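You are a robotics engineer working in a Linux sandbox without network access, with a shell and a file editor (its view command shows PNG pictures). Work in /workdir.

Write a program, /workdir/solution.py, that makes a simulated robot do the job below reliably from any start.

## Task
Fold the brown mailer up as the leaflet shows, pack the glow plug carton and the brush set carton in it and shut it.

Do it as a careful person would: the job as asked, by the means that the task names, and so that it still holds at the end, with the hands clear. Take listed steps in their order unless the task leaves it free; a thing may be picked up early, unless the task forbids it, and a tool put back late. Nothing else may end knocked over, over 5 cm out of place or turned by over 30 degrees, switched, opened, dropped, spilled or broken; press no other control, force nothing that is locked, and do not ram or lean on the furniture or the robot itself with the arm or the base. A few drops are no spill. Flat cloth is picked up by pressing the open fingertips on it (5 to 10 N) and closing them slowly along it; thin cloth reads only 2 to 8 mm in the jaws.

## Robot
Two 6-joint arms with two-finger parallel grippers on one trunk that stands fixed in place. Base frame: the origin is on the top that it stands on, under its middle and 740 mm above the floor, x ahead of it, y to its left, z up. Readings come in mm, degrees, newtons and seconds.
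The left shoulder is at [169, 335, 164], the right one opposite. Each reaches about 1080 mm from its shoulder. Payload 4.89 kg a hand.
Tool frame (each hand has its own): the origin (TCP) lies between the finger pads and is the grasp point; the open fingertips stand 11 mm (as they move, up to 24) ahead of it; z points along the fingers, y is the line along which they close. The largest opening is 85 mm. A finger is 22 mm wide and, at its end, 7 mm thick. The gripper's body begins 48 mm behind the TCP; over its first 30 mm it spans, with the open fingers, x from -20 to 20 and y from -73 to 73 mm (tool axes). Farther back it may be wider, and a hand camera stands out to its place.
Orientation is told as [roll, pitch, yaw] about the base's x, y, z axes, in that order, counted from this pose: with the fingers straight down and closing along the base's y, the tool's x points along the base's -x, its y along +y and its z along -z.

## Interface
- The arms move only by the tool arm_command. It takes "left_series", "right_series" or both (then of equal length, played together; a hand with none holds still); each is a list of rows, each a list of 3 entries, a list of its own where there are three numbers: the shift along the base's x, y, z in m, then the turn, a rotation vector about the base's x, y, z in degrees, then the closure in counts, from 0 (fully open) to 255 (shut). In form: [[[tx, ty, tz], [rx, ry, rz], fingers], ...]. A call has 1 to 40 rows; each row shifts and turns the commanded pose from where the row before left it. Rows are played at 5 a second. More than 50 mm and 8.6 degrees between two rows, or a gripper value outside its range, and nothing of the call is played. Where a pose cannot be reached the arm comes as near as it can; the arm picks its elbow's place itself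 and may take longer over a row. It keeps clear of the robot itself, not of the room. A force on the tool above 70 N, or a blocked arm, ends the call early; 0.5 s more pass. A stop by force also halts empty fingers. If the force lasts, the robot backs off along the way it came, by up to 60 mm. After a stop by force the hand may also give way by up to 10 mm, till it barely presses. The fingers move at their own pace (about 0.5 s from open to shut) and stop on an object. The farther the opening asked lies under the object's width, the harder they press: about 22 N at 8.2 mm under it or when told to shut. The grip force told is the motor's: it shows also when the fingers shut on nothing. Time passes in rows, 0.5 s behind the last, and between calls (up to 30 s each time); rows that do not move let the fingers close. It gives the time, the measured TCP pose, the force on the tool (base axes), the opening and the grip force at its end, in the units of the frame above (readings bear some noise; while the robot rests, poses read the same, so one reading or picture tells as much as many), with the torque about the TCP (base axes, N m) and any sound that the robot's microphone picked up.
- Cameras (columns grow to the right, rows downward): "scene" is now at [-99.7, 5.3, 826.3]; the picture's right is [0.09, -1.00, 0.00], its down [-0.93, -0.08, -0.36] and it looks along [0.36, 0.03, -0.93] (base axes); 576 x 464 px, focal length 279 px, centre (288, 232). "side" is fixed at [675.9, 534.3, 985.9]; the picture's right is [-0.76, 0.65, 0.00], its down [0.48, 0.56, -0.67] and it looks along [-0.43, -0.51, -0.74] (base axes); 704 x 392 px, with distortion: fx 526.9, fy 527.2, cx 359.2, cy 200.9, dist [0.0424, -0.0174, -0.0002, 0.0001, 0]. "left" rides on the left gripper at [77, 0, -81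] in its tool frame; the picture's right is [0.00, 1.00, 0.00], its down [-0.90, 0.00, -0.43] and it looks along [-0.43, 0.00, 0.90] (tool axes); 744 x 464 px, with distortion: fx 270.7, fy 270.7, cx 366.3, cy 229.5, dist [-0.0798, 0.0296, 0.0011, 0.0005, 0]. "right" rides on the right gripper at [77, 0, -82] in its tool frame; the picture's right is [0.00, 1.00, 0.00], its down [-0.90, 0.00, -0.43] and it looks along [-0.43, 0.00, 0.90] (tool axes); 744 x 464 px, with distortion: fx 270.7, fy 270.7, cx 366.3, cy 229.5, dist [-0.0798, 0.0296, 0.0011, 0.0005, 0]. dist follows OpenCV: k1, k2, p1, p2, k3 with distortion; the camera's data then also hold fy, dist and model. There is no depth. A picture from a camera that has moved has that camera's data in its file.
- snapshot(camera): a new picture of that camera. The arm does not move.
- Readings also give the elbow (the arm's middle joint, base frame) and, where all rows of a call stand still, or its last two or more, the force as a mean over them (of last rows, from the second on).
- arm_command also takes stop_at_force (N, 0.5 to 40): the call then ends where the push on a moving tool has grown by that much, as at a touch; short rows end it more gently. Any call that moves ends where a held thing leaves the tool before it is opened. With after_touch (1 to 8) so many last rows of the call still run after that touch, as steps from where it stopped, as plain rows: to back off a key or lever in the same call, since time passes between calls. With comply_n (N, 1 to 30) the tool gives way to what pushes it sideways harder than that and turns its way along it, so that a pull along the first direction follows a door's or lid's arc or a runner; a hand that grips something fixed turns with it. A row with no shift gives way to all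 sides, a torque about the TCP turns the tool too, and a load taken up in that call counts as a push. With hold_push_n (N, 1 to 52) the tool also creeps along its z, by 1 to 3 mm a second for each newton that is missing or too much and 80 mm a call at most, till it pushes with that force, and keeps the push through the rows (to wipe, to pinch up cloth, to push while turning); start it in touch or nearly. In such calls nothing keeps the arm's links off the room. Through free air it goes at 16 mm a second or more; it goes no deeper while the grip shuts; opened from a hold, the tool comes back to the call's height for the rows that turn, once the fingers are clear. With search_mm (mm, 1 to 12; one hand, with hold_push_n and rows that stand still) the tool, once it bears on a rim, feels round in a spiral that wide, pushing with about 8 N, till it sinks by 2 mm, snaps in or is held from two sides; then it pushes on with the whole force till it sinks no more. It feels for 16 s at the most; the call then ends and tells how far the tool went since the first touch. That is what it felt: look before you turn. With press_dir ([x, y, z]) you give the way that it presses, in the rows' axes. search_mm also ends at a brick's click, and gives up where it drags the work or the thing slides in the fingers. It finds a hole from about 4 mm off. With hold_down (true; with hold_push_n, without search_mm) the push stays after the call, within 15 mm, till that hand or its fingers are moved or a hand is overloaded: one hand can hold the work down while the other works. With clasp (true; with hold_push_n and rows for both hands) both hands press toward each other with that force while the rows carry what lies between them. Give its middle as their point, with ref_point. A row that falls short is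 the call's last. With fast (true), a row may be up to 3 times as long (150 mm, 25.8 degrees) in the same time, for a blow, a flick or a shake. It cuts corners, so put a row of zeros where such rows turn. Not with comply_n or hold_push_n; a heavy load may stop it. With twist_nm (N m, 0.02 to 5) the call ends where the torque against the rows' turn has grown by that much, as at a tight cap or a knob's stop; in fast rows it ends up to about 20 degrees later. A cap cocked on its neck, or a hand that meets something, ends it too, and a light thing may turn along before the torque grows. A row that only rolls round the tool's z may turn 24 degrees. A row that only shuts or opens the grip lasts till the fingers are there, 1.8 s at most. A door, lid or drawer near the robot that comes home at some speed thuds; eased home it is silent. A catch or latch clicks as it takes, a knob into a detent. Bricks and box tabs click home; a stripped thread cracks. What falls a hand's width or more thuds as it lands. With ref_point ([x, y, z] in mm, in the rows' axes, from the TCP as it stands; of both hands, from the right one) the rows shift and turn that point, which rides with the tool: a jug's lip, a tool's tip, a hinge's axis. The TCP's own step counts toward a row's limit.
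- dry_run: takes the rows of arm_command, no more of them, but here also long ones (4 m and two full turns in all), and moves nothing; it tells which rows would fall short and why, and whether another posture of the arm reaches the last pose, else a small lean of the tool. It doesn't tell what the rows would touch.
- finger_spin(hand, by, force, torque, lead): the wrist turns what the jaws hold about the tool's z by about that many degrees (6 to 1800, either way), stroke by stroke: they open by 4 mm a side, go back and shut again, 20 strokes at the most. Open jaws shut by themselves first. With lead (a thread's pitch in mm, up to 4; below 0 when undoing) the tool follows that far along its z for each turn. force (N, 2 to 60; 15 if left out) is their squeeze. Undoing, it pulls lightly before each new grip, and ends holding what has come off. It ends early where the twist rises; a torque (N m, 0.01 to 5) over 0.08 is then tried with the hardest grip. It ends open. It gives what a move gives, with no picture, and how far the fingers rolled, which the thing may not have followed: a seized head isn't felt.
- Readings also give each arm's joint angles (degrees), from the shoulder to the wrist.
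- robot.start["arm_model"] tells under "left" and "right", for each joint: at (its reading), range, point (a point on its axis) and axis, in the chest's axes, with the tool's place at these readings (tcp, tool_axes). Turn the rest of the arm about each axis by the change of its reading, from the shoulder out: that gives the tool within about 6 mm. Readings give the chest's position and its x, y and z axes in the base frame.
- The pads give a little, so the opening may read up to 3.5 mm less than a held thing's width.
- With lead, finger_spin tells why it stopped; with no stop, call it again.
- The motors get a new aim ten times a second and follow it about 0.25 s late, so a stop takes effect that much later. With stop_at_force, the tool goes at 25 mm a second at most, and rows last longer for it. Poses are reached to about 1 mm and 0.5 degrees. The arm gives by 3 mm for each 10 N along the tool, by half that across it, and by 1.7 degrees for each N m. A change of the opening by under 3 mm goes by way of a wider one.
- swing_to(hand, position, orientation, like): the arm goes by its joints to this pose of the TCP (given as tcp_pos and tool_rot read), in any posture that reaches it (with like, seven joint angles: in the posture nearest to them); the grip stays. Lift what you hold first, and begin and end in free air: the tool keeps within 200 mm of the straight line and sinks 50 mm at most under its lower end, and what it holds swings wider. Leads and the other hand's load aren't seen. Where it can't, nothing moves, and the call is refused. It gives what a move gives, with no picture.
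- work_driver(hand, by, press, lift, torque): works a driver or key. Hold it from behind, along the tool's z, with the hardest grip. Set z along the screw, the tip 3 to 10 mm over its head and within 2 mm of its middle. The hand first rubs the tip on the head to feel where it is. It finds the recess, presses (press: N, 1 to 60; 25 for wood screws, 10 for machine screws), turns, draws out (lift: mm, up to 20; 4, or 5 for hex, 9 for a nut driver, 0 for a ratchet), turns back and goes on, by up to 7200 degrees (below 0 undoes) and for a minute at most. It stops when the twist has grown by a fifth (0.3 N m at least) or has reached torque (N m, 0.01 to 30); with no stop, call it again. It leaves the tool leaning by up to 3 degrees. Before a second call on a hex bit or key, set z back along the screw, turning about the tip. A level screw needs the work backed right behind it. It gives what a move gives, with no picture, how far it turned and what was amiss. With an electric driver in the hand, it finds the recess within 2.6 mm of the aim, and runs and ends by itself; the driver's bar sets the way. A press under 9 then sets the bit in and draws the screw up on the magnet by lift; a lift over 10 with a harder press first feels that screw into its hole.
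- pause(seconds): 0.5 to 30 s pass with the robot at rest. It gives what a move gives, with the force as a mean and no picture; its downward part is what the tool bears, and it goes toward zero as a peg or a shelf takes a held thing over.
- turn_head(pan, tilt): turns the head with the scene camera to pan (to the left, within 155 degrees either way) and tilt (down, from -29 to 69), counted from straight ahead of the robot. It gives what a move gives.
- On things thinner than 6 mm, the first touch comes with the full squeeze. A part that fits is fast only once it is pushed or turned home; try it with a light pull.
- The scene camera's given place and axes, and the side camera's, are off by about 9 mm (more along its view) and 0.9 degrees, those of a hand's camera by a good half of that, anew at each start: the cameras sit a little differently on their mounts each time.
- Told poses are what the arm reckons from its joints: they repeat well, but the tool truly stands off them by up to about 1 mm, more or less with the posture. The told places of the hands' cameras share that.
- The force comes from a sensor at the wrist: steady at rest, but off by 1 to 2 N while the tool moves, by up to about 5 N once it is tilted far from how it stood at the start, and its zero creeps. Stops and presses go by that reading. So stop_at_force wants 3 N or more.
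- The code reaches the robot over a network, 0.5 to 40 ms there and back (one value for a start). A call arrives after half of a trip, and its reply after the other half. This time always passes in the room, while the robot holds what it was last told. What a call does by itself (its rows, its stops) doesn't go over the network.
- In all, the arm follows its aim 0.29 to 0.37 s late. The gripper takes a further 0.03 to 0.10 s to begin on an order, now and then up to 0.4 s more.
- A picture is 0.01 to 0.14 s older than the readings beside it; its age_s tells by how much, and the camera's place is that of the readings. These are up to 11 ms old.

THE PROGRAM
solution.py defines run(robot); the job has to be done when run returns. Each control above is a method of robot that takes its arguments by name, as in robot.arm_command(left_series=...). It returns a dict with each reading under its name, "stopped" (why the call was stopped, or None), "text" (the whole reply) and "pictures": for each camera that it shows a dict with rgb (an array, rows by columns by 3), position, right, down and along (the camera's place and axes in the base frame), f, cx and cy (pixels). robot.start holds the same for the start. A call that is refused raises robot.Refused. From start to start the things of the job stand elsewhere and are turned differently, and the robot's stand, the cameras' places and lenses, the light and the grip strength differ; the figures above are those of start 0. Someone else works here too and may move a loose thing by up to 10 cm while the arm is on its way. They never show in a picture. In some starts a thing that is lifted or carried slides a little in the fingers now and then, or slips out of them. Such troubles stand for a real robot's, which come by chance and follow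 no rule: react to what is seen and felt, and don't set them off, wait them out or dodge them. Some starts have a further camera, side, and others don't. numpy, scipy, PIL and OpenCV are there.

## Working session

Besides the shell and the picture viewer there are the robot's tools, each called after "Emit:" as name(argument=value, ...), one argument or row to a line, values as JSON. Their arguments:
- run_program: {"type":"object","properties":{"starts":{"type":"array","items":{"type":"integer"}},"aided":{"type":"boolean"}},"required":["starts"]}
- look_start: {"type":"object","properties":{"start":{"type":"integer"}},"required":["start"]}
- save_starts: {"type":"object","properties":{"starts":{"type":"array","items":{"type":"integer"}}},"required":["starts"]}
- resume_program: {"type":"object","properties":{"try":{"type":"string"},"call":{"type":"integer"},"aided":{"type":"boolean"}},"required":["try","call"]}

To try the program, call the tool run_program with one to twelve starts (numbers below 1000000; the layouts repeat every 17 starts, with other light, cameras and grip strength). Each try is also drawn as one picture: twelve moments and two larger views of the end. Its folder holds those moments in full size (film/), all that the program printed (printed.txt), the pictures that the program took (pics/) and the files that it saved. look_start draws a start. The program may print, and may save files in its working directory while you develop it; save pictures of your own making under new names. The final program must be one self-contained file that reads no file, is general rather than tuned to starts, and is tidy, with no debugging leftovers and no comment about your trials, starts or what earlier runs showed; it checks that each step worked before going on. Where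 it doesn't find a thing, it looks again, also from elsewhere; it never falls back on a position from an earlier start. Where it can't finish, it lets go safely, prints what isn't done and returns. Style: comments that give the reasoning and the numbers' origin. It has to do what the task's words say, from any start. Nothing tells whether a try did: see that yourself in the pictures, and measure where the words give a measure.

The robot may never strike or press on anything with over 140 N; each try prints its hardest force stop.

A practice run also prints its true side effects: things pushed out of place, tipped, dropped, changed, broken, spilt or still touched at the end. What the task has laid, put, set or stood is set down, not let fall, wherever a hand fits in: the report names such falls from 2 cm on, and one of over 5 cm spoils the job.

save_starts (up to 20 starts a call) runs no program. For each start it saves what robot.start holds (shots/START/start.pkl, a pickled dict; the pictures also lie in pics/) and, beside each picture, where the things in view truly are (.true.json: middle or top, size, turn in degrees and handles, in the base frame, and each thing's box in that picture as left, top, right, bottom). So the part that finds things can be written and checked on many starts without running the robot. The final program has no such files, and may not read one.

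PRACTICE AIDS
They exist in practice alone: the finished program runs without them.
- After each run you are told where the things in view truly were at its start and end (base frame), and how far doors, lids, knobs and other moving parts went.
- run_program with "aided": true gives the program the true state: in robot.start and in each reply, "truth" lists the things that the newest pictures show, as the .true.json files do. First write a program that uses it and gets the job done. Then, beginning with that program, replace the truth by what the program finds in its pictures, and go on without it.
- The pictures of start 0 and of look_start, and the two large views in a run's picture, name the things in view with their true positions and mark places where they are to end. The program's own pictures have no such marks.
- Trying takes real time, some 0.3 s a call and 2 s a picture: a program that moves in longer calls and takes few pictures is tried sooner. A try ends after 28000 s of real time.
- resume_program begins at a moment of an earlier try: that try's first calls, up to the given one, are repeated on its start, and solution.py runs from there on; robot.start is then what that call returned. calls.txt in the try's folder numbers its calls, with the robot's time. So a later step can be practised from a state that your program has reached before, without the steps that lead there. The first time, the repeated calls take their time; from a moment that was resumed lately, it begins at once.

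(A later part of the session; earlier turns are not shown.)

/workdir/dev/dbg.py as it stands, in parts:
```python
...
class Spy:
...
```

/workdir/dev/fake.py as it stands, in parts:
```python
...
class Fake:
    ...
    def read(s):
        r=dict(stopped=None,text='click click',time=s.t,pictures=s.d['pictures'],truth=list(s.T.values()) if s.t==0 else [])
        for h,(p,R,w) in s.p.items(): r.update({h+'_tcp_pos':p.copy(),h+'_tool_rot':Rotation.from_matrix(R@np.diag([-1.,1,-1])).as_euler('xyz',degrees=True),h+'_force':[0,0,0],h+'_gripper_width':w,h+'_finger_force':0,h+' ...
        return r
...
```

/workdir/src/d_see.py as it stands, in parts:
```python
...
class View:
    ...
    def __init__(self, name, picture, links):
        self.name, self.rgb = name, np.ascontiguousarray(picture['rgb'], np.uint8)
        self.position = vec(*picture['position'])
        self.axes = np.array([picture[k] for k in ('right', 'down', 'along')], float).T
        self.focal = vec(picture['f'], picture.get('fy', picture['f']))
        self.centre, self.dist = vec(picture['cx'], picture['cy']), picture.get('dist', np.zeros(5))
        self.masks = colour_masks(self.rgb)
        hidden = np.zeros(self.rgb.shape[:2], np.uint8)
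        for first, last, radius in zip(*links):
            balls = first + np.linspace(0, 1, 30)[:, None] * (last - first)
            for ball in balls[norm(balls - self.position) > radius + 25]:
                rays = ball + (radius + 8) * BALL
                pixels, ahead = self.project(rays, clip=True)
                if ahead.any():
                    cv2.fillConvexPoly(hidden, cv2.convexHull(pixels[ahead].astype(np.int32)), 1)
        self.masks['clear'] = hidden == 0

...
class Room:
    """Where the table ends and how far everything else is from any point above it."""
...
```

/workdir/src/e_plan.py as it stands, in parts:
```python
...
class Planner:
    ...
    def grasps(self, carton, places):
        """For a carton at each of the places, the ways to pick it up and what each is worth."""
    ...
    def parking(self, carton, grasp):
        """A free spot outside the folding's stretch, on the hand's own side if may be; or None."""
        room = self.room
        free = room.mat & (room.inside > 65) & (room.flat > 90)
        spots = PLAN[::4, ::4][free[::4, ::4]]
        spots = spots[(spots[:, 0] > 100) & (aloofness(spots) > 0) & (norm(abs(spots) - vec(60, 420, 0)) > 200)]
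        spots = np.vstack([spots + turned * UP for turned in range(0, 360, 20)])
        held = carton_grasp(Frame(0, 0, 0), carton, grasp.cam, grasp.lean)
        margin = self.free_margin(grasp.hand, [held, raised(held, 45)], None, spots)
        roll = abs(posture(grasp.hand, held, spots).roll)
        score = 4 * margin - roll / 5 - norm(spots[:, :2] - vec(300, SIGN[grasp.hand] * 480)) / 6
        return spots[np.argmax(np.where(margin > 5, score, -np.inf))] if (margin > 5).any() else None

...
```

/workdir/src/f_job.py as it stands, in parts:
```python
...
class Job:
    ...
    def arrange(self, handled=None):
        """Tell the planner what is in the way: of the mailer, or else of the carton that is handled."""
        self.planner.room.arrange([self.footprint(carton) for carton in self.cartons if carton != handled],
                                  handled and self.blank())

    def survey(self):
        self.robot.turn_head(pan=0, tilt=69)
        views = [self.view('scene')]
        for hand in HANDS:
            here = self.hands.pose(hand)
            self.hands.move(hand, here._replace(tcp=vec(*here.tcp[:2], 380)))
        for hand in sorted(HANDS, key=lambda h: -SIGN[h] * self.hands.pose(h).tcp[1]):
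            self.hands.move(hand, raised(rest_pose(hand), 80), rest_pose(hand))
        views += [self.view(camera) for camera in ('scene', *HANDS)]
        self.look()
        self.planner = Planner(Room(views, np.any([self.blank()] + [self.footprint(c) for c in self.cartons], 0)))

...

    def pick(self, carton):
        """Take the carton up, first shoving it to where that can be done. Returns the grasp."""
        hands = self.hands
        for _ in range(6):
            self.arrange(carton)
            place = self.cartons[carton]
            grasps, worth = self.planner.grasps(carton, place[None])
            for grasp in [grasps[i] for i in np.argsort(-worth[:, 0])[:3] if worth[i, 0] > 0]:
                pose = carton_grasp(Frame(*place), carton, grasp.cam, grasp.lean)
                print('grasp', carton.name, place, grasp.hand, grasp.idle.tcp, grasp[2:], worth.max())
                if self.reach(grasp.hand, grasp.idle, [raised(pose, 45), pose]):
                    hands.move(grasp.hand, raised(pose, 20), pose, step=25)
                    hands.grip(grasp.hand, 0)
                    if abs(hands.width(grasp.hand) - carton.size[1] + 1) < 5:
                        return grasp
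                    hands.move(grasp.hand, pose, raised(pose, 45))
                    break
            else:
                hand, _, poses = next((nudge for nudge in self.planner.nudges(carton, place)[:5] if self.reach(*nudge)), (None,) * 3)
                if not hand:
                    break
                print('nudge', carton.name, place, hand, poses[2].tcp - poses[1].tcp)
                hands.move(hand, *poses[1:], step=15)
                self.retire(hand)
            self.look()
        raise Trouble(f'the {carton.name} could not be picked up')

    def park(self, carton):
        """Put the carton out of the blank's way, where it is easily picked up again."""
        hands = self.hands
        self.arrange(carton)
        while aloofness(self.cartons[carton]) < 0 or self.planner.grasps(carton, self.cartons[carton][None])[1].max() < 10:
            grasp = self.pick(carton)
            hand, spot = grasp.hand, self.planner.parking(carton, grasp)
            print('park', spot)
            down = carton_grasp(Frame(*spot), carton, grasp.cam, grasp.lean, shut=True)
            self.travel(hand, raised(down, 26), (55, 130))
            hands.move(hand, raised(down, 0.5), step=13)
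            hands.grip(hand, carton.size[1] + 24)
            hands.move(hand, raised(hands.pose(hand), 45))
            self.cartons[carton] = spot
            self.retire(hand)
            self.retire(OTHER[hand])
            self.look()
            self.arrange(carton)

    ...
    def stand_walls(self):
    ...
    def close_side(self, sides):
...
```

View /workdir/pics/t.png

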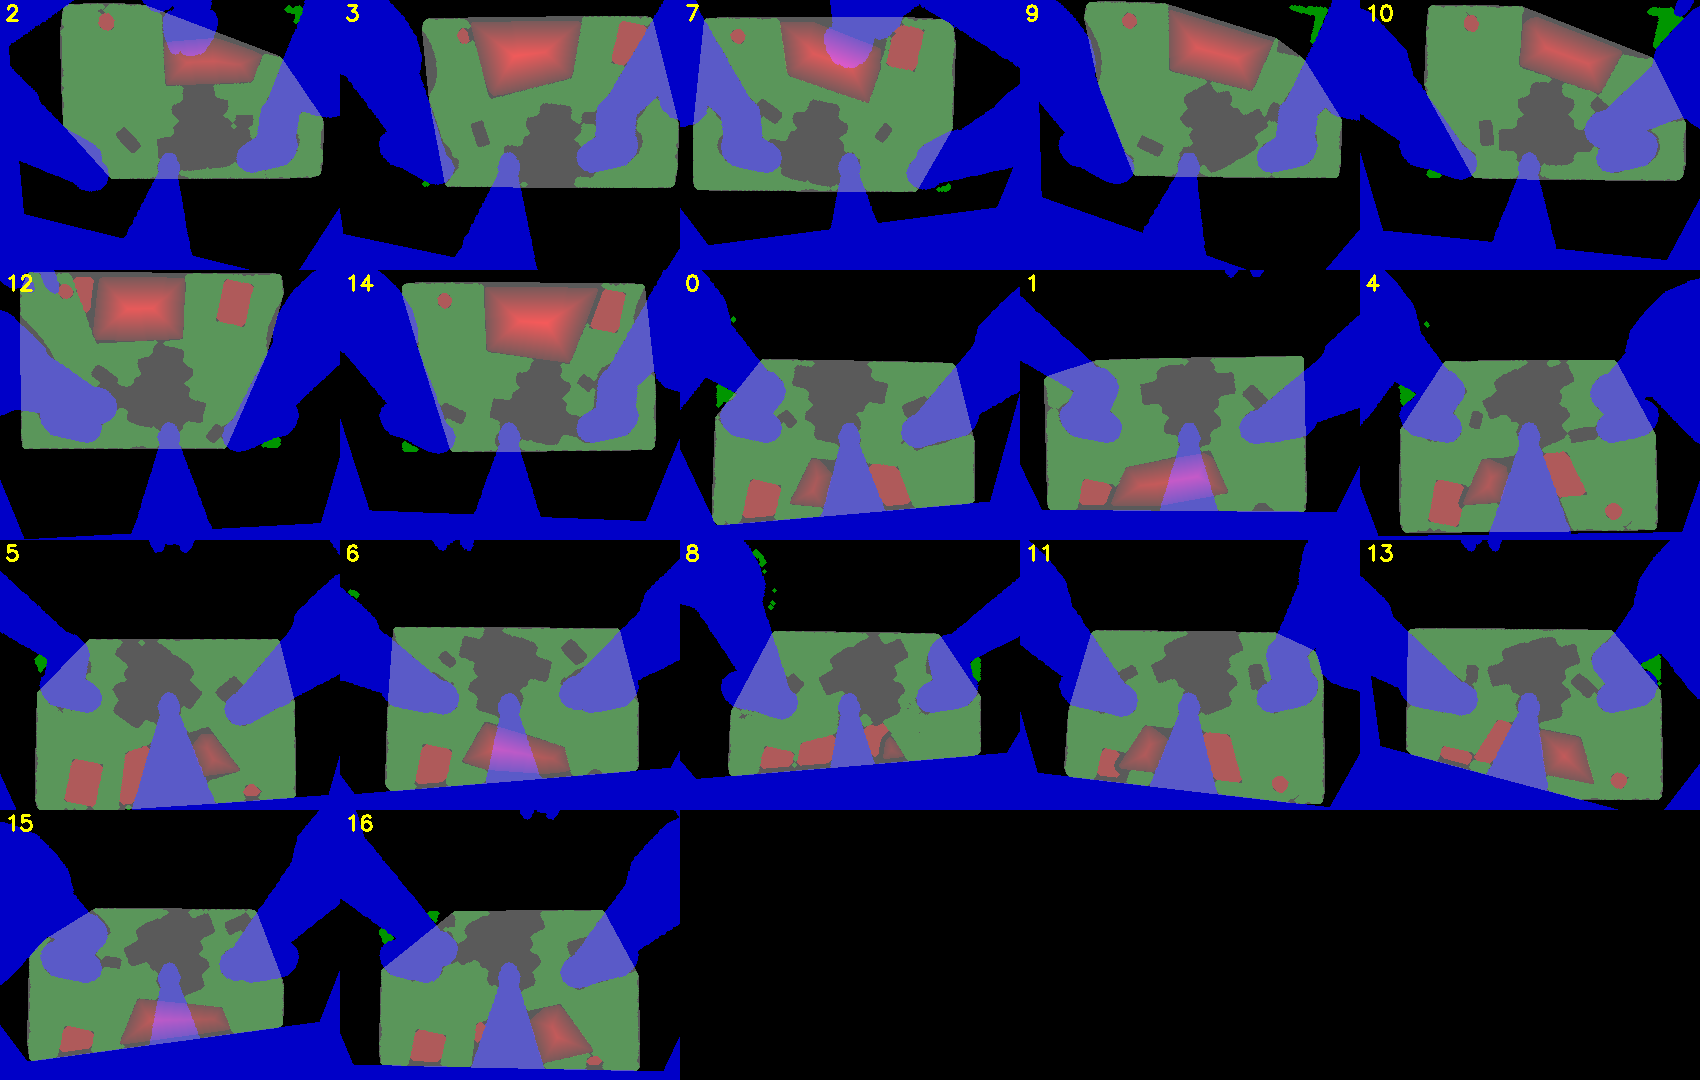

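```bash
cd /workdir; python3 - <<'E'
def sub(path,old,new,count=1):
    s=open(path).read(); assert old in s,(path,old); open(path,'w').write(s.replace(old,new,count))
J='src/f_job.py'
sub(J,'''    def pick(self, carton):
        """Take the carton up, first shoving it to where that can be done. Returns the grasp."""''','''    def pick(self, carton, suits):
        """Take the carton up with a grasp that suits, first shoving it to where that can be done."""''')
sub(J,'''            for grasp in [grasps[i] for i in np.argsort(-worth[:, 0])[:3] if worth[i, 0] > 0]:''','''            fit = (grasps[i] for i in np.argsort(-worth[:, 0]) if worth[i, 0] > 0 and suits(grasps[i]))
            for grasp in itertools.islice(fit, 3):''')
sub(J,'''            grasp = self.pick(carton)
''','''            grasp = self.pick(carton, lambda grasp: self.planner.parking(carton, grasp) is not None)
''')
sub('src/e_plan.py','(room.inside > 65)','(room.inside > 55)')
sub(J,'''        self.planner = Planner(Room(''','''        import pickle; pickle.dump((views, self.frame.place, dict((tuple(c), p) for c, p in self.cartons.items())) and [(v.name, v.picture, v.links) for v in views], open('survey.pkl', 'wb'))
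        self.planner = Planner(Room(''')
sub('src/d_see.py','''        self.masks = colour_masks''','''        self.picture, self.links = picture, links
        self.masks = colour_masks''')
E
cat > solution.py <<'E'
import sys; sys.path.insert(0,'/workdir/dev')
from dbg import *
def run(robot):
    robot=Spy(robot); j=Job(robot)
    try:
        j.survey()
        for c in CARTONS: j.park(c)
        j.arrange()
        j.stand_walls()
        s=j.close_side((1,-1)); j.close_side((-s,))
    except Trouble as e: print('TROUBLE',e)
E
cat > dev/tail.sh <<'E'
#!/bin/bash
# usage: tail.sh run start lines
tail -n ${3:-20} /workdir/runs/$1_start$2/log.txt | cut -c1-220
E
chmod +x dev/tail.sh
```

```text
(no output)
```

Emit:
run_program(
  starts=[12,4,14,0],
  aided=true,
)

```text
start 12: the program ran to its end; ended at 143 s after 78 calls; force stops 0; side effects: post box is still touched; picture: runs/063_start12/film.png
truly, at the start (base frame, mm): brown mailer middle [168.0, 50.0, 2.0], turned -101.0 degrees; glow plug carton middle [295.0, 311.0, 9.0], turned -126.0 degrees; brown mailer inside top [172.0, 50.0, 3.0], turned -101.0 degrees; brush set carton middle [22.0, -226.0, 10.0], turned -38.0 degrees; leaflet middle [571.0, 148.0, 133.0], turned -87.0 degrees; pen pot middle [710.0, 500.0, 49.0], turned -90.0 degrees; brown mailer tuck flap middle [416.0, 2.0, 2.0], turned to -0.0 degrees (shut 90.0, open 0.0); brown mailer lid middle [337.0, 18.0, 2.0], turned to -0.0 degrees (shut 90.0, open 0.0); brown mailer right lid wing middle [317.0, -84.0, 2.0], turned to 0.0 degrees (shut 90.0, open 0.0); brown mailer left lid wing middle [356.0, 119.0, 2.0], turned to 0.0 degrees (shut 90.0, open 0.0); brown mailer left inner wall middle [206.0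, 241.0, 2.0], turned to 0.0 degrees (shut 90.0, open 0.0); notebook middle [660.0, -320.0, 7.0], turned -102.0 degrees
truly, at the end (base frame, mm): brown mailer middle [166.0, 50.0, 2.0], turned -102.0 degrees; glow plug carton middle [360.0, -510.0, 9.0], turned 140.0 degrees; brown mailer inside top [170.0, 49.0, 3.0], turned -102.0 degrees; brush set carton middle [358.0, 508.0, 10.0], turned -140.0 degrees; brown mailer back wall middle [246.0, 33.0, 18.0], turned to 30.6 degrees (shut 90.0, open 0.0); brown mailer front wall middle [82.0, 68.0, 2.0], turned to 0.4 degrees (shut 90.0, open 0.0); brown mailer left back ear middle [268.0, 142.0, 17.0], turned to 0.1 degrees (shut 90.0, open 0.0); brown mailer left front ear middle [106.0, 176.0, 2.0], turned to 0.0 degrees (shut 90.0, open 0.0); brown mailer left outer wall middle [191.0, 170.0, 2.0], turned to 0.0 degrees (shut 90.0, open 0.0); brown mailer left wall top middle [199.0, 206.0, 2.0], turned to -0.0 degrees (shut 90.0, open 0.0); brown mailer lid middle [317.0, 18.0, 62.0], turned to 0.6 degrees (shut 90.0, open 0.0); brown mailer left lid wing middle [339.0, 119.0, 62.0], turned to 0.2 degrees (shut 90.0, open 0.0); brown mailer left inner wall middle [206.0, 240.0, 2.0], turned to -0.0 degrees (shut 90.0, open 0.0); brown mailer right back ear middle [222.0, -76.0, 17.0], turned to 0.0 degrees (shut 90.0, open 0.0); brown mailer right front ear middle [60.0, -42.0, 2.0], turned to 0.2 degrees (shut 90.0, open 0.0); brown mailer right outer wall middle [140.0, -71.0, 2.0], turned to 0.2 degrees (shut 90.0, open 0.0)
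truly, parts that move: brown mailer tuck flap turns from 90 (shut) to 0 (open) degrees: -0 at the start, -0 to 85.7 on the way, 39 at the end; brown mailer lid turns from 90 (shut) to 0 (open) degrees: -0 at the start, -0 to 10.4 on the way, 0.6 at the end; brown mailer right lid wing turns from 90 (shut) to 0 (open) degrees: 0 at the start, 0 to 0.1 on the way, 0.1 at the end; brown mailer left lid wing turns from 90 (shut) to 0 (open) degrees: 0 at the start, 0 to 0.2 on the way, 0.2 at the end; brown mailer left inner wall turns from 90 (shut) to 0 (open) degrees: 0 at the start, 0 to 0 on the way, -0 at the end; brown mailer left wall top turns from 90 (shut) to 0 (open) degrees: 0 at the start, 0 to 0 on the way, -0 at the end; brown mailer left back ear turns from 90 (shut) to 0 (open) degrees: 0 at the start, 0 to 0.1 on the way, 0.1 at the end; brown mailer left outer wall turns from 90 (shut) to 0 (open) degrees: -0 at the start, -0 to 0.2 on the way, 0 at the end
#2 scene  at[168.0, 50.0, 2.0] -11 tilt0
#7 scene  at[168.0, 50.0, 2.0] -11 tilt0
#8 left  at[168.0, 50.0, 2.0] -11 tilt0
#9 right  at[168.0, 50.0, 2.0] -11 tilt0
#10 scene  at[168.0, 50.0, 2.0] -11 tilt0
grasp glow plug carton [ 295.  311. -126.] right [430. 420. 380.] (0, 0) 24.0
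park [ 360. -510.  140.]
#21 scene  at[168.0, 50.0, 2.0] -11 tilt0
grasp brush set carton [  22. -226.  -38.] left [ 272.2 -723.1  380. ] (0, 0) 23.0
park [360. 510. 220.]
#33 scene  at[168.0, 50.0, 2.0] -11 tilt0
tuck_edge_needs Way(margin=np.float64(20.5), hand='right', s=1, option=(0, 180)) [168.  50. -11.]
#44 scene tuck=32 at[167.0, 49.0, 2.0] -12 tilt0
#48 scene tuck=14 lid=10 back=68 at[166.0, 49.0, 2.0] -12 tilt0
#54 scene tuck=39 at[166.0, 49.0, 2.0] -12 tilt0
front_edge_needs Way(margin=np.float64(16.55230870118217), hand='left', s=1, option=(45, 180)) [166.  49. -12.]
TROUBLE the fingers came down on the front instead of beside it

start 4: the program ran to its end; ended at 133 s after 82 calls; force stops 0; side effects: post box is still touched; picture: runs/063_start4/film.png
truly, at the start (base frame, mm): brown mailer middle [242.0, 14.0, 2.0], turned 114.0 degrees; glow plug carton middle [21.0, -252.0, 9.0], turned -81.0 degrees; brown mailer inside top [238.0, 13.0, 3.0], turned 114.0 degrees; brush set carton middle [99.0, 272.0, 10.0], turned 163.0 degrees
truly, at the end (base frame, mm): brown mailer middle [242.0, 14.0, 2.0], turned 114.0 degrees; glow plug carton middle [320.0, 589.0, 9.0], turned 59.0 degrees; brown mailer inside top [238.0, 13.0, 3.0], turned 114.0 degrees; brush set carton middle [298.0, -488.0, 10.0], turned 140.0 degrees; brown mailer back wall middle [162.0, -21.0, 2.0], turned to 0.0 degrees (shut 90.0, open 0.0); brown mailer front wall middle [320.0, 49.0, 6.0], turned to 8.0 degrees (shut 90.0, open 0.0); brown mailer left back ear middle [209.0, -122.0, 2.0], turned to 0.0 degrees (shut 90.0, open 0.0); brown mailer right back ear middle [119.0, 82.0, 2.0], turned to 0.0 degrees (shut 90.0, open 0.0); brown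 mailer left front ear middle [364.0, -53.0, 6.0], turned to 0.0 degrees (shut 90.0, open 0.0); brown mailer right front ear middle [274.0, 150.0, 6.0], turned to 0.0 degrees (shut 90.0, open 0.0); brown mailer left outer wall middle [292.0, -99.0, 2.0], turned to 0.0 degrees (shut 90.0, open 0.0); brown mailer right outer wall middle [192.0, 127.0, 2.0], turned to 0.0 degrees (shut 90.0, open 0.0); brown mailer lid middle [85.0, -55.0, 2.0], turned to -0.0 degrees (shut 90.0, open 0.0); brown mailer left wall top middle [306.0, -131.0, 2.0], turned to -0.0 degrees (shut 90.0, open 0.0); brown mailer right wall top middle [177.0, 160.0, 2.0], turned to -0.0 degrees (shut 90.0, open 0.0); brown mailer left lid wing middle [127.0, -149.0, 2.0], turned to -0.0 degrees (shut 90.0, open 0.0)
truly, parts that move: brown mailer right front ear turns from 90 (shut) to 0 (open) degrees: -0 at the start, -0 to -0 on the way, 0 at the end; brown mailer right inner wall turns from 90 (shut) to 0 (open) degrees: 0 at the start, 0 to 0 on the way, 0 at the end; brown mailer right wall top turns from 90 (shut) to 0 (open) degrees: 0 at the start, 0 to 0 on the way, -0 at the end; brown mailer right outer wall turns from 90 (shut) to 0 (open) degrees: -0 at the start, -0 to -0 on the way, 0 at the end; brown mailer front wall turns from 90 (shut) to 0 (open) degrees: 0 at the start, 0 to 8 on the way, 8 at the end; brown mailer right back ear turns from 90 (shut) to 0 (open) degrees: 0 at the start, 0 to 0 on the way, 0 at the end; brown mailer left inner wall turns from 90 (shut) to 0 (open) degrees: 0 at the start, 0 to 0 on the way, 0 at the end; brown mailer left wall top turns from 90 (shut) to 0 (open) degrees: 0 at the start, 0 to 0 on the way, -0 at the end
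#2 scene  at[242.0, 14.0, 2.0] 204 tilt0
#7 scene  at[242.0, 14.0, 2.0] 204 tilt0
#8 left  at[242.0, 14.0, 2.0] 204 tilt0
#9 right  at[242.0, 14.0, 2.0] 204 tilt0
#10 scene  at[242.0, 14.0, 2.0] 204 tilt0
grasp glow plug carton [  21. -252.  -81.] left [ 272.2 -723.1  380. ] (180, 0) 23.0
park [320. 590.  60.]
#22 scene  at[242.0, 14.0, 2.0] 204 tilt0
grasp glow plug carton [  44. -235.  -77.] left [ 272.2 -723.1  380. ] (180, 0) 23.0
#28 scene  at[242.0, 14.0, 2.0] 204 tilt0
grasp glow plug carton [  -7. -255.  -77.] left [ 272.2 -723.1  380. ] (180, 0) 23.0
park [320. 590.  60.]
#38 scene  at[242.0, 14.0, 2.0] 204 tilt0
grasp brush set carton [ 99. 272. 163.] right [-66.5 767.7 380. ] (0, -30) 17.0
park [ 300. -490.  140.]
#49 scene  at[242.0, 14.0, 2.0] 204 tilt0
front_edge_needs Way(margin=np.float64(25.0), hand='left', s=1, option=(0, 180)) [242.  14. 204.]
TROUBLE the front slipped off the fingers

start 14: the program ran to its end; ended at 260 s after 150 calls; force stops 0; side effects: none; picture: runs/063_start14/film.png
truly, at the start (base frame, mm): brown mailer middle [119.0, -154.0, 2.0], turned -103.0 degrees; glow plug carton middle [140.0, 260.0, 9.0], turned -116.0 degrees; brown mailer inside top [123.0, -155.0, 3.0], turned -103.0 degrees; brush set carton middle [289.0, -406.0, 10.0], turned -130.0 degrees; leaflet middle [519.0, -133.0, 133.0], turned -99.0 degrees; brown mailer left lid wing middle [309.0, -90.0, 2.0], turned to 0.0 degrees (shut 90.0, open 0.0); brown mailer tuck flap middle [365.0, -209.0, 2.0], turned to -0.0 degrees (shut 90.0, open 0.0); pen pot middle [710.0, 300.0, 49.0], turned -90.0 degrees
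truly, at the end (base frame, mm): brown mailer middle [259.0, 152.0, 2.0], turned -60.0 degrees; glow plug carton middle [361.0, -511.0, 9.0], turned 140.0 degrees; brown mailer inside top [263.0, 154.0, 3.0], turned -60.0 degrees; brush set carton middle [289.0, -406.0, 10.0], turned -130.0 degrees; brown mailer front wall middle [191.0, 112.0, 23.0], turned to 39.4 degrees (shut 90.0, open 0.0); brown mailer right front ear middle [248.0, 16.0, 22.0], turned to 0.0 degrees (shut 90.0, open 0.0); brown mailer left front ear middle [136.0, 209.0, 22.0], turned to 0.0 degrees (shut 90.0, open 0.0); brown mailer right outer wall middle [321.0, 45.0, 2.0], turned to 0.1 degrees (shut 90.0, open 0.0); brown mailer left outer wall middle [197.0, 258.0, 2.0], turned to 0.0 degrees (shut 90.0, open 0.0); brown mailer right wall top middle [339.0, 14.0, 2.0], turned to -0.0 degrees (shut 90.0, open 0.0); brown mailer left wall top middle [179.0, 289.0, 2.0], turned to -0.0 degrees (shut 90.0, open 0.0); brown mailer back wall middle [334.0, 195.0, 2.0], turned to 0.3 degrees (shut 90.0, open 0.0); brown mailer right inner wall middle [357.0, -17.0, 2.0], turned to 0.0 degrees (shut 90.0, open 0.0); brown mailer left inner wall middle [161.0, 320.0, 2.0], turned to -0.0 degrees (shut 90.0, open 0.0); brown mailer right back ear middle [389.0, 98.0, 2.0], turned to 0.1 degrees (shut 90.0, open 0.0); brown mailer left back ear middle [277.0, 291.0, 2.0], turned to 0.2 degrees (shut 90.0, open 0.0)
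truly, parts that move: brown mailer left lid wing turns from 90 (shut) to 0 (open) degrees: 0 at the start, 0 to 0.3 on the way, 0.3 at the end; brown mailer tuck flap turns from 90 (shut) to 0 (open) degrees: -0 at the start, -0 to 113 on the way, 45.3 at the end; brown mailer right lid wing turns from 90 (shut) to 0 (open) degrees: 0 at the start, 0 to 0.2 on the way, 0.2 at the end; brown mailer right back ear turns from 90 (shut) to 0 (open) degrees: 0 at the start, 0 to 0.1 on the way, 0.1 at the end; brown mailer lid turns from 90 (shut) to 0 (open) degrees: -0 at the start, -0.4 to 11.3 on the way, -0.1 at the end; brown mailer back wall turns from 90 (shut) to 0 (open) degrees: -0 at the start, -0.1 to 11.8 on the way, 0.3 at the end; brown mailer right outer wall turns from 90 (shut) to 0 (open) degrees: -0 at the start, -0 to 0.1 on the way, 0.1 at the end; brown mailer right wall top turns from 90 (shut) to 0 (open) degrees: 0 at the start, 0 to 0 on the way, -0 at the end
#2 scene  at[119.0, -154.0, 2.0] -13 tilt0
#7 scene  at[119.0, -154.0, 2.0] -13 tilt0
#8 left  at[119.0, -154.0, 2.0] -13 tilt0
#9 right  at[119.0, -154.0, 2.0] -13 tilt0
#10 scene  at[119.0, -154.0, 2.0] -13 tilt0
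grasp glow plug carton [ 140.  260. -116.] right [-66.5 767.7 380. ] (0, 0) 22.0
park [ 360. -510.  140.]
#21 scene  at[119.0, -154.0, 2.0] -13 tilt0
push right [236.  -82.5  24.8] [  6.3 119.8   0. ] [  90.7 -123.     9. ]
#25 scene  at[112.0, -120.0, 2.0] -4 tilt0
push left [ 67.5 145.5  24.8] [-49.7  -5.2   0. ] [  90.1 -137.3    6.9]
#29 scene  at[96.0, -127.0, 2.0] 3 tilt0
tuck_edge_needs Way(margin=np.float64(16.77733621765927), hand='left', s=-1, option=(-42, 180)) [  96. -127.    3.]
#40 scene tuck=81 lid=11 back=7 at[94.0, -127.0, 2.0] 3 tilt0
#44 scene  at[94.0, -127.0, 2.0] 3 tilt0
#50 scene tuck=59 at[94.0, -127.0, 2.0] 3 tilt1
slide Way(margin=np.float64(25.0), hand='left', s=1, option=(0,)) [[94.0, -127.0, 3.0], [180.0, 18.0, 40.0]]
#59 scene tuck=45 at[206.0, -12.0, 2.0] 37 tilt0
slide Way(margin=np.float64(2.5), hand='left', s=1, option=(0,)) [[206.0, -12.0, 37.0], [198.0, 36.0, 50.0]]
#68 scene tuck=45 at[212.0, 19.0, 2.0] 38 tilt0
slide Way(margin=np.float64(2.5), hand='left', s=1, option=(0,)) [[212.0, 19.0, 38.0], [198.0, 36.0, 50.0]]
#77 scene tuck=45 at[212.0, 25.0, 2.0] 37 tilt0
slide Way(margin=np.float64(2.5), hand='left', s=1, option=(0,)) [[212.0, 25.0, 37.0], [198.0, 36.0, 50.0]]
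#86 scene tuck=45 at[212.0, 25.0, 2.0] 37 tilt0
front_edge_needs Way(margin=np.float64(2.5), hand='right', s=1, option=(-45, 180)) [212.  25.  37.]
#100 scene tuck=45 at[214.0, 26.0, 2.0] 37 tilt0
slide Way(margin=np.float64(2.5), hand='right', s=-1, option=(0,)) [[214.0, 26.0, 37.0], [252.0, 144.0, 30.0]]
TROUBLE the right arm finds no way to where it should go

start 0: the program ran to its end; ended at 177 s after 105 calls; force stops 0; side effects: post box is still touched; picture: runs/063_start0/film.png
truly, at the start (base frame, mm): brown mailer middle [277.0, 49.0, 2.0], turned 80.0 degrees; glow plug carton middle [171.0, -321.0, 9.0], turned -67.0 degrees; brown mailer inside top [273.0, 49.0, 3.0], turned 80.0 degrees; brush set carton middle [103.0, 297.0, 10.0], turned 42.0 degrees; brown mailer left front ear middle [340.0, -76.0, 2.0], turned to -0.0 degrees (shut 90.0, open 0.0); brown mailer front wall middle [362.0, 33.0, 2.0], turned to 0.0 degrees (shut 90.0, open 0.0); brown mailer left outer wall middle [254.0, -73.0, 2.0], turned to -0.0 degrees (shut 90.0, open 0.0)
truly, at the end (base frame, mm): brown mailer middle [276.0, 48.0, 2.0], turned 80.0 degrees; glow plug carton middle [339.0, 551.0, 9.0], turned 60.0 degrees; brown mailer inside top [272.0, 49.0, 3.0], turned 80.0 degrees; brown mailer back wall middle [191.0, 64.0, 2.0], turned to 0.1 degrees (shut 90.0, open 0.0); brown mailer front wall middle [361.0, 33.0, 7.0], turned to 9.8 degrees (shut 90.0, open 0.0); brown mailer right back ear middle [213.0, 173.0, 2.0], turned to 0.0 degrees (shut 90.0, open 0.0); brown mailer left back ear middle [173.0, -46.0, 2.0], turned to 0.0 degrees (shut 90.0, open 0.0); brown mailer right front ear middle [380.0, 143.0, 7.0],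 turned to 0.0 degrees (shut 90.0, open 0.0); brown mailer left front ear middle [340.0, -76.0, 7.0], turned to 0.0 degrees (shut 90.0, open 0.0); brown mailer right outer wall middle [299.0, 170.0, 2.0], turned to 0.0 degrees (shut 90.0, open 0.0); brown mailer left outer wall middle [254.0, -73.0, 2.0], turned to 0.0 degrees (shut 90.0, open 0.0); brown mailer lid middle [108.0, 79.0, 2.0], turned to -0.0 degrees (shut 90.0, open 0.0); brown mailer right wall top middle [305.0, 205.0, 2.0], turned to -0.0 degrees (shut 90.0, open 0.0); brown mailer left wall top middle [248.0, -108.0, 2.0], turned to -0.0 degrees (shut 90.0, open 0.0); brown mailer right lid wing middle [126.0, 181.0, 2.0], turned to 0.0 degrees (shut 90.0, open 0.0); brown mailer left lid wing middle [89.0, -23.0, 2.0], turned to 0.0 degrees (shut 90.0, open 0.0)
truly, parts that move: brown mailer left front ear turns from 90 (shut) to 0 (open) degrees: -0 at the start, -0 to -0 on the way, 0 at the end; brown mailer front wall turns from 90 (shut) to 0 (open) degrees: 0 at the start, 0 to 9.8 on the way, 9.8 at the end; brown mailer left outer wall turns from 90 (shut) to 0 (open) degrees: -0 at the start, -0 to -0 on the way, 0 at the end; brown mailer right inner wall turns from 90 (shut) to 0 (open) degrees: 0 at the start, 0 to 0 on the way, 0 at the end; brown mailer right wall top turns from 90 (shut) to 0 (open) degrees: 0 at the start, 0 to 0 on the way, -0 at the end; brown mailer right outer wall turns from 90 (shut) to 0 (open) degrees: -0 at the start, -0 to -0 on the way, 0 at the end; brown mailer right back ear turns from 90 (shut) to 0 (open) degrees: 0 at the start, 0 to 0 on the way, 0 at the end; brown mailer right front ear turns from 90 (shut) to 0 (open) degrees: -0 at the start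, -0 to -0 on the way, 0 at the end
#2 scene  at[277.0, 49.0, 2.0] 170 tilt0
#7 scene  at[277.0, 49.0, 2.0] 170 tilt0
#8 left  at[277.0, 49.0, 2.0] 170 tilt0
#9 right  at[277.0, 49.0, 2.0] 170 tilt0
#10 scene  at[277.0, 49.0, 2.0] 170 tilt0
grasp glow plug carton [ 171. -321.  -67.] left [ -66.5 -767.7  380. ] (180, -30) 5.886163089154209
grasp glow plug carton [ 171. -321.  -67.] left [ 272.2 -723.1  380. ] (180, -30) 5.886163089154209
nudge glow plug carton [ 171. -321.  -67.] right [-32.   75.5   0. ]
#17 scene  at[277.0, 49.0, 2.0] 170 tilt0
grasp glow plug carton [ 137. -258.  -60.] left [ -66.5 -767.7  380. ] (180, 0) 22.0
park [340. 550.  60.]
#29 scene  at[277.0, 49.0, 2.0] 170 tilt0
grasp glow plug carton [ 136. -258.  -60.] left [ -66.5 -767.7  380. ] (180, 0) 22.0
park [340. 550.  60.]
#40 scene  at[277.0, 49.0, 2.0] 170 tilt0
nudge brush set carton [103. 297.  42.] right [-60.9 -54.9   0. ]
#45 scene  at[277.0, 49.0, 2.0] 170 tilt0
grasp brush set carton [ 49. 249.  41.] right [272.2 723.1 380. ] (180, 0) 23.0
park [ 320. -570.  300.]
#56 scene  at[277.0, 49.0, 2.0] 170 tilt0
front_edge_needs Way(margin=np.float64(25.0), hand='right', s=1, option=(0, 180)) [277.  49. 170.]
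TROUBLE the front slipped off the fingers
```

```bash
cd /workdir; dev/tail.sh 063 12 24; echo; sed -n '11,38p' runs/063_start4/log.txt | cut -c1-200; dev/tail.sh 063 4 12
```

```text
#41 pause {'seconds': 2}
#42 99s r2 tip[250.3   0.6  80.5] F[ 0.9 -0.3 -1.3] w0.0 oF[-9.1  1.4 23. ] el102 j7 41 
#42 dry_run {'right_series': [[[0.0, 0.0, 0.006799999999999997], [0.0, 0.0, 0.0], 255], [[-0.0014528942386590985, 0.0001017355401218143, 0.0], [-6.0071718127938984, -2.9158887274326277, -21.80567636724009], 69], [[-0.001
#43 103s r14 tip[251.4  -0.4  86.8] F[ 0.3 -0.4  0.5] w62.0 oF[-6.1  1.6 22.5] el110 j7 137 
#44 scene tuck=32 at[167.0, 49.0, 2.0] -12 tilt0
#45 110s r9 tip[223.8   5.9  20.2] F[-2.7 -0.2 12.4] w5.6 oF[-6.7  0.8 22.5] el115 j7 139 
#46 113s r11 tip[ 99.5   3.3 182.3] F[2.5 4.5 2.7] w3.6 oF[-4.8  0.  21.4] el110 j7 151 
#47 pause {'seconds': 3}
#48 scene tuck=14 lid=10 back=68 at[166.0, 49.0, 2.0] -12 tilt0
#49 118s r4 tip[177.9   3.4 136. ] F[ 1.3 -2.   2.1] w3.2 oF[-4.7 -0.3 21.4] el111 j7 143 
#50 120s r4 tip[178.2   3.5 204.1] F[ 0.  -0.2 -0.4] w30.0 oF[-4.4 -0.  21.5] el104 j7 143 
#50 dry_run {'right_series': [[[0.0, 0.0, 0.04780000000000001], [0.0, 0.0, 0.0], 165], [[-0.010225000000000022, -0.08635, 0.00625], [8.750225203034852, -0.13454312965068183, 2.7672946188462526], 255], [[-0.01022499999999
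#51 123s r11 tip[ 206.5 -329.2  280.6] F[-0.7  1.1 -0.1] w0.0 oF[-4.3 -0.3 21.8] el122 j7 40 
#52 124s l3 tip[-47.2   2.3 121.6] F[-0.4  0.3 -0.1] w0.0 oF[-1.   1.4  0.2] el137 j7 -36 
#52 dry_run {'left_series': [[[0.0, 0.0, 0.06515], [0.0, 0.0, 0.0], 255], [[0.0, 0.0, 0.06515], [0.0, 0.0, 0.0], 255], [[0.0230625, 0.0334875, 0.003125], [-8.512509236571269, 3.2744854974068103, 22.98089544698689], 255],
#53 131s l28 tip[ 75.  290.1 279.8] F[-0.1 -0.6  0.5] w0.0 oF[-0.6  0.7  0.2] el122 j7 40 
#54 scene tuck=39 at[166.0, 49.0, 2.0] -12 tilt0
#54 dry_run {'right_series': [[[0.0, 0.0, 0.0], [0.0, 0.0, 0.0], 255], [[-0.020052242615028377, 0.10343917827647635, -0.006225000000000023], [-8.62279261251377, 2.421856999409639, -2.297070945958602], 255], [[-0.02005224
#55 134s r14 tip[ 44.2  45.7 123.2] F[-0.1 -0.3  0.6] w0.0 oF[0.4 0.1 0.8] el109 j7 158 
#56 136s r5 tip[36.  46.1  3.2] F[ 0.4 -6.3 23.3] w0.0 oF[0.1 0.2 0.6] el117 j7 159 
#56 dry_run {'left_series': [[[0.0, 0.0, 0.0], [0.0, -1.5194603029022973e-14, -2.2027825977479746e-14], 255], [[-0.051825668562893216, -0.041778308926825616, -0.004860000000000014], [6.842578240986392, -10.54124747206528
#57 141s l19 tip[-137.7   45.2  100.1] F[-0.8 -0.3  0.9] w0.0 oF[ 0.3 -5.7 23. ] el143 j7 55 
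#58 142s l2 tip[-137.4   46.1   12.7] F[-0.1 -0.   0.7] w0.0 oF[-0.1 -5.2 22.9] el152 j7 55 
#59 143s l2 tip[-137.7   45.9    0.8] F[-7.9  8.2 32. ] w0.0 oF[-0.1 -5.7 22.9] el153 j7 55 

#10 dry_run {'right_series': [[[0.0, 0.0, 0.0], [0.0, 0.0, 0.0], 255], [[-0.007094179637528214, -0.09819656409673172, 0.019975000000000024], [-8.741071320435715, -1.9347643645064614, 3.223293215736315
#11 15s r11 tip[272.8 685.5 357. ] F[ 0.4 -0.6  0.1] w0.0 oF[-0.2  0.2  0.5] el101 j7 -1 
#11 dry_run {'left_series': [[[0.0, 0.0, 0.0], [0.0, -4.39811077046127e-15, -6.2989891543047e-15], 255], [[-0.03982857142857142, -0.08304285714285714, -0.02135714285714283], [4.938373003301419, -13.10
#12 20s l25 tip[310.7 152.1  58.4] F[ 0.3 -0.7  0.1] w75.7 oF[ 0.4 -0.6  0. ] el90 j7 1 
#12 dry_run {'left_series': [[[0.0, 0.0, -0.045], [0.0, 0.0, 0.0], 28]]}
#13 22s l2 tip[310.6 152.   13.9] F[-0.2 -0.5  0. ] w75.7 oF[ 0.4 -0.3 -0.4] el92 j7 1 
#14 23s l1 tip[310.3 152.2   8.1] F[-1.1 -0.1  2.9] w52.0 oF[0.6 0.1 0.1] el92 j7 1 
#14 dry_run {'left_series': [[[0.0, 0.0, 0.0268], [-1.2424041724466862e-17, -2.4848083448933725e-17, 1.3433106863275906e-14], 255], [[0.07740000000000001, 0.06282499999999999, 0.0], [-0.03827378337175
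#15 25s l25 tip[105.8  97.7  30.9] F[-0.1  0.5 -0.2] w0.0 oF[ 0.  -0.7  0.4] el112 j7 19 stopped in row 8 (left hand): the held thing left the tool
#16 30s l20 tip[-302.8 -493.4   29.7] F[-0.2 -0.  -0.2] w0.0 oF[ 0.  -0.2  0.2] el149 j7 0 
#17 31s l2 tip[-303.2 -493.4    4.3] F[ 0.  -0.2  0.1] w0.0 oF[ 0.1 -0.2  0.4] el151 j7 0 
#18 32s l1 tip[-303.1 -493.3   14.1] F[-0.1  0.1 -0.2] w76.0 oF[ 0.5 -0.2 -0.1] el151 j7 0 
#19 33s l2 tip[-300.  -492.4   59.1] F[-0.2 -0.4 -0.3] w76.0 oF[ 0.9 -0.9  0.3] el148 j7 -1 
#19 dry_run {'left_series': [[[0.0, 0.0, 0.10104999999999999], [1.2424041724466865e-16, 4.969616689786746e-17, -1.50369729996438e-14], 28], [[0.0, 0.0, 0.10105000000000001], [0.0, 0.0, 0.0], 28], [[-0
#20 36s l12 tip[-176.8 -253.3  280.9] F[-0.2  0.2  0.4] w0.0 oF[ 0.1 -0.2  0.3] el122 j7 39 
#20 dry_run {'right_series': [[[0.0, 0.0, 0.0], [0.0, 0.0, 0.0], 255], [[0.007125, 0.09835000000000002, -0.020050000000000012], [8.772562012363109, 0.2834091417275316, -3.6912886477677307], 255], [[0.
#21 39s r11 tip[ 81.1 325.4 281.1] F[0.3 0.5 1.7] w0.0 oF[-0.6  0.5  0.3] el122 j7 40 
#22 scene  at[242.0, 14.0, 2.0] 204 tilt0
#22 dry_run {'right_series': [[[0.0, 0.0, 0.0], [0.0, 7.724088142150973e-15, -1.1031141084113316e-14], 255], [[-0.007019179637528225, -0.09832156409673172, 0.019875], [-8.746873828730923, -1.912170614
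#23 43s r11 tip[272.3 685.9 355.8] F[ 0.4 -0.4  0.3] w0.0 oF[-0.6  0.6  0.4] el101 j7 -1 
#23 dry_run {'left_series': [[[0.0, 0.0, 0.0], [0.0, 6.5598940305185035e-15, 9.330455335074614e-15], 255], [[-0.03671428571428572, -0.08081428571428571, -0.021457142857142855], [4.9582595687969375, -1
#24 49s l24 tip[282.  147.1  57.6] F[0.4 0.2 0.4] w76.0 oF[ 0.2 -0.1  0. ] el93 j7 2 
#24 dry_run {'left_series': [[[0.0, 0.0, -0.045], [0.0, 0.0, 0.0], 28]]}
#25 50s l2 tip[283.  147.1  17.5] F[ 2.2 -2.3 10.9] w78.0 oF[ 0.3 -0.5  0.4] el95 j7 2 
#26 56s l1 tip[281.  148.3   8.3] F[-2.   0.4 13.6] w21.2 oF[-0.2 -0.4  0.4] el95 j7 2 
#27 58s l2 tip[281.3 146.2  57.2] F[ 0.2  0.  -0.4] w76.4 oF[-0.  -0.8  0.9] el94 j7 2 
#28 scene  at[242.0, 14.0, 2.0] 204 tilt0
#28 dry_run {'left_series': [[[0.0, 0.0, 0.07909999999999999], [0.0, 0.0, 0.0], 28], [[-0.0515, -0.021099999999999994, 0.0], [0.2924285067217679, 0.06697506880617245, 0.19999954307346318], 28], [[0.0,
#50 113s r30 tip[ 44.1   0.9 121.3] F[ 0.1 -0.4  0.3] w0.0 oF[-0.2  0.6  0.7] el126 j7 -59 
#51 115s r5 tip[35.8  0.9  3.2] F[ 6.4  3.7 24.7] w0.0 oF[-0.5  0.6  0.3] el133 j7 -60 
#51 dry_run {'left_series': [[[0.0, 0.0, 0.0], [0.0, -1.1703447304447782e-14, -1.6722760161132393e-14], 255], [[0.006836927315467903, -0.025957034325553935, -0.002410000000000025], [3.4110105941765285, -13.50666182754724
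#52 123s l36 tip[-137.3    0.6   99.1] F[-0.3  0.  -0.4] w0.0 oF[ 6.3  3.4 25.9] el121 j7 -124 
#53 124s l2 tip[-137.1    1.1   11.2] F[-0.1  0.  -0.2] w0.0 oF[ 6.1  3.9 25.8] el127 j7 -124 
#54 125s l2 tip[-136.9    0.8    0.3] F[ 0.2 -0.6  2.9] w0.0 oF[ 6.   3.4 25.5] el128 j7 -124 
#55 126s l3 tip[-126.     1.3    0.4] F[-1.4 -1.   2.6] w0.0 oF[ 5.4  3.4 25.4] el128 j7 -123 
#56 127s l1 tip[-123.6    1.1    0.4] F[-2.4 -0.2  2.2] w0.0 oF[ 5.9  3.5 25.4] el128 j7 -122 
#57 128s l1 tip[-121.9    1.     0.3] F[-4.5 -0.6  2.1] w0.0 oF[ 6.1  3.3 25.9] el128 j7 -122 
#58 129s l1 tip[-120.7    0.9    0.4] F[-10.8  -1.3   1.2] w0.0 oF[ 5.8  3.8 25.7] el128 j7 -122 
#59 130s l1 tip[-120.5    0.9    0.4] F[-13.7  -1.9   0.9] w0.0 oF[ 6.1  3.4 25.7] el128 j7 -122 
#60 133s l13 tip[-76.9   0.9  45.9] F[ 0.4 -0.2 -0.4] w0.0 oF[ 7.   3.4 25.4] el124 j7 -126 
```

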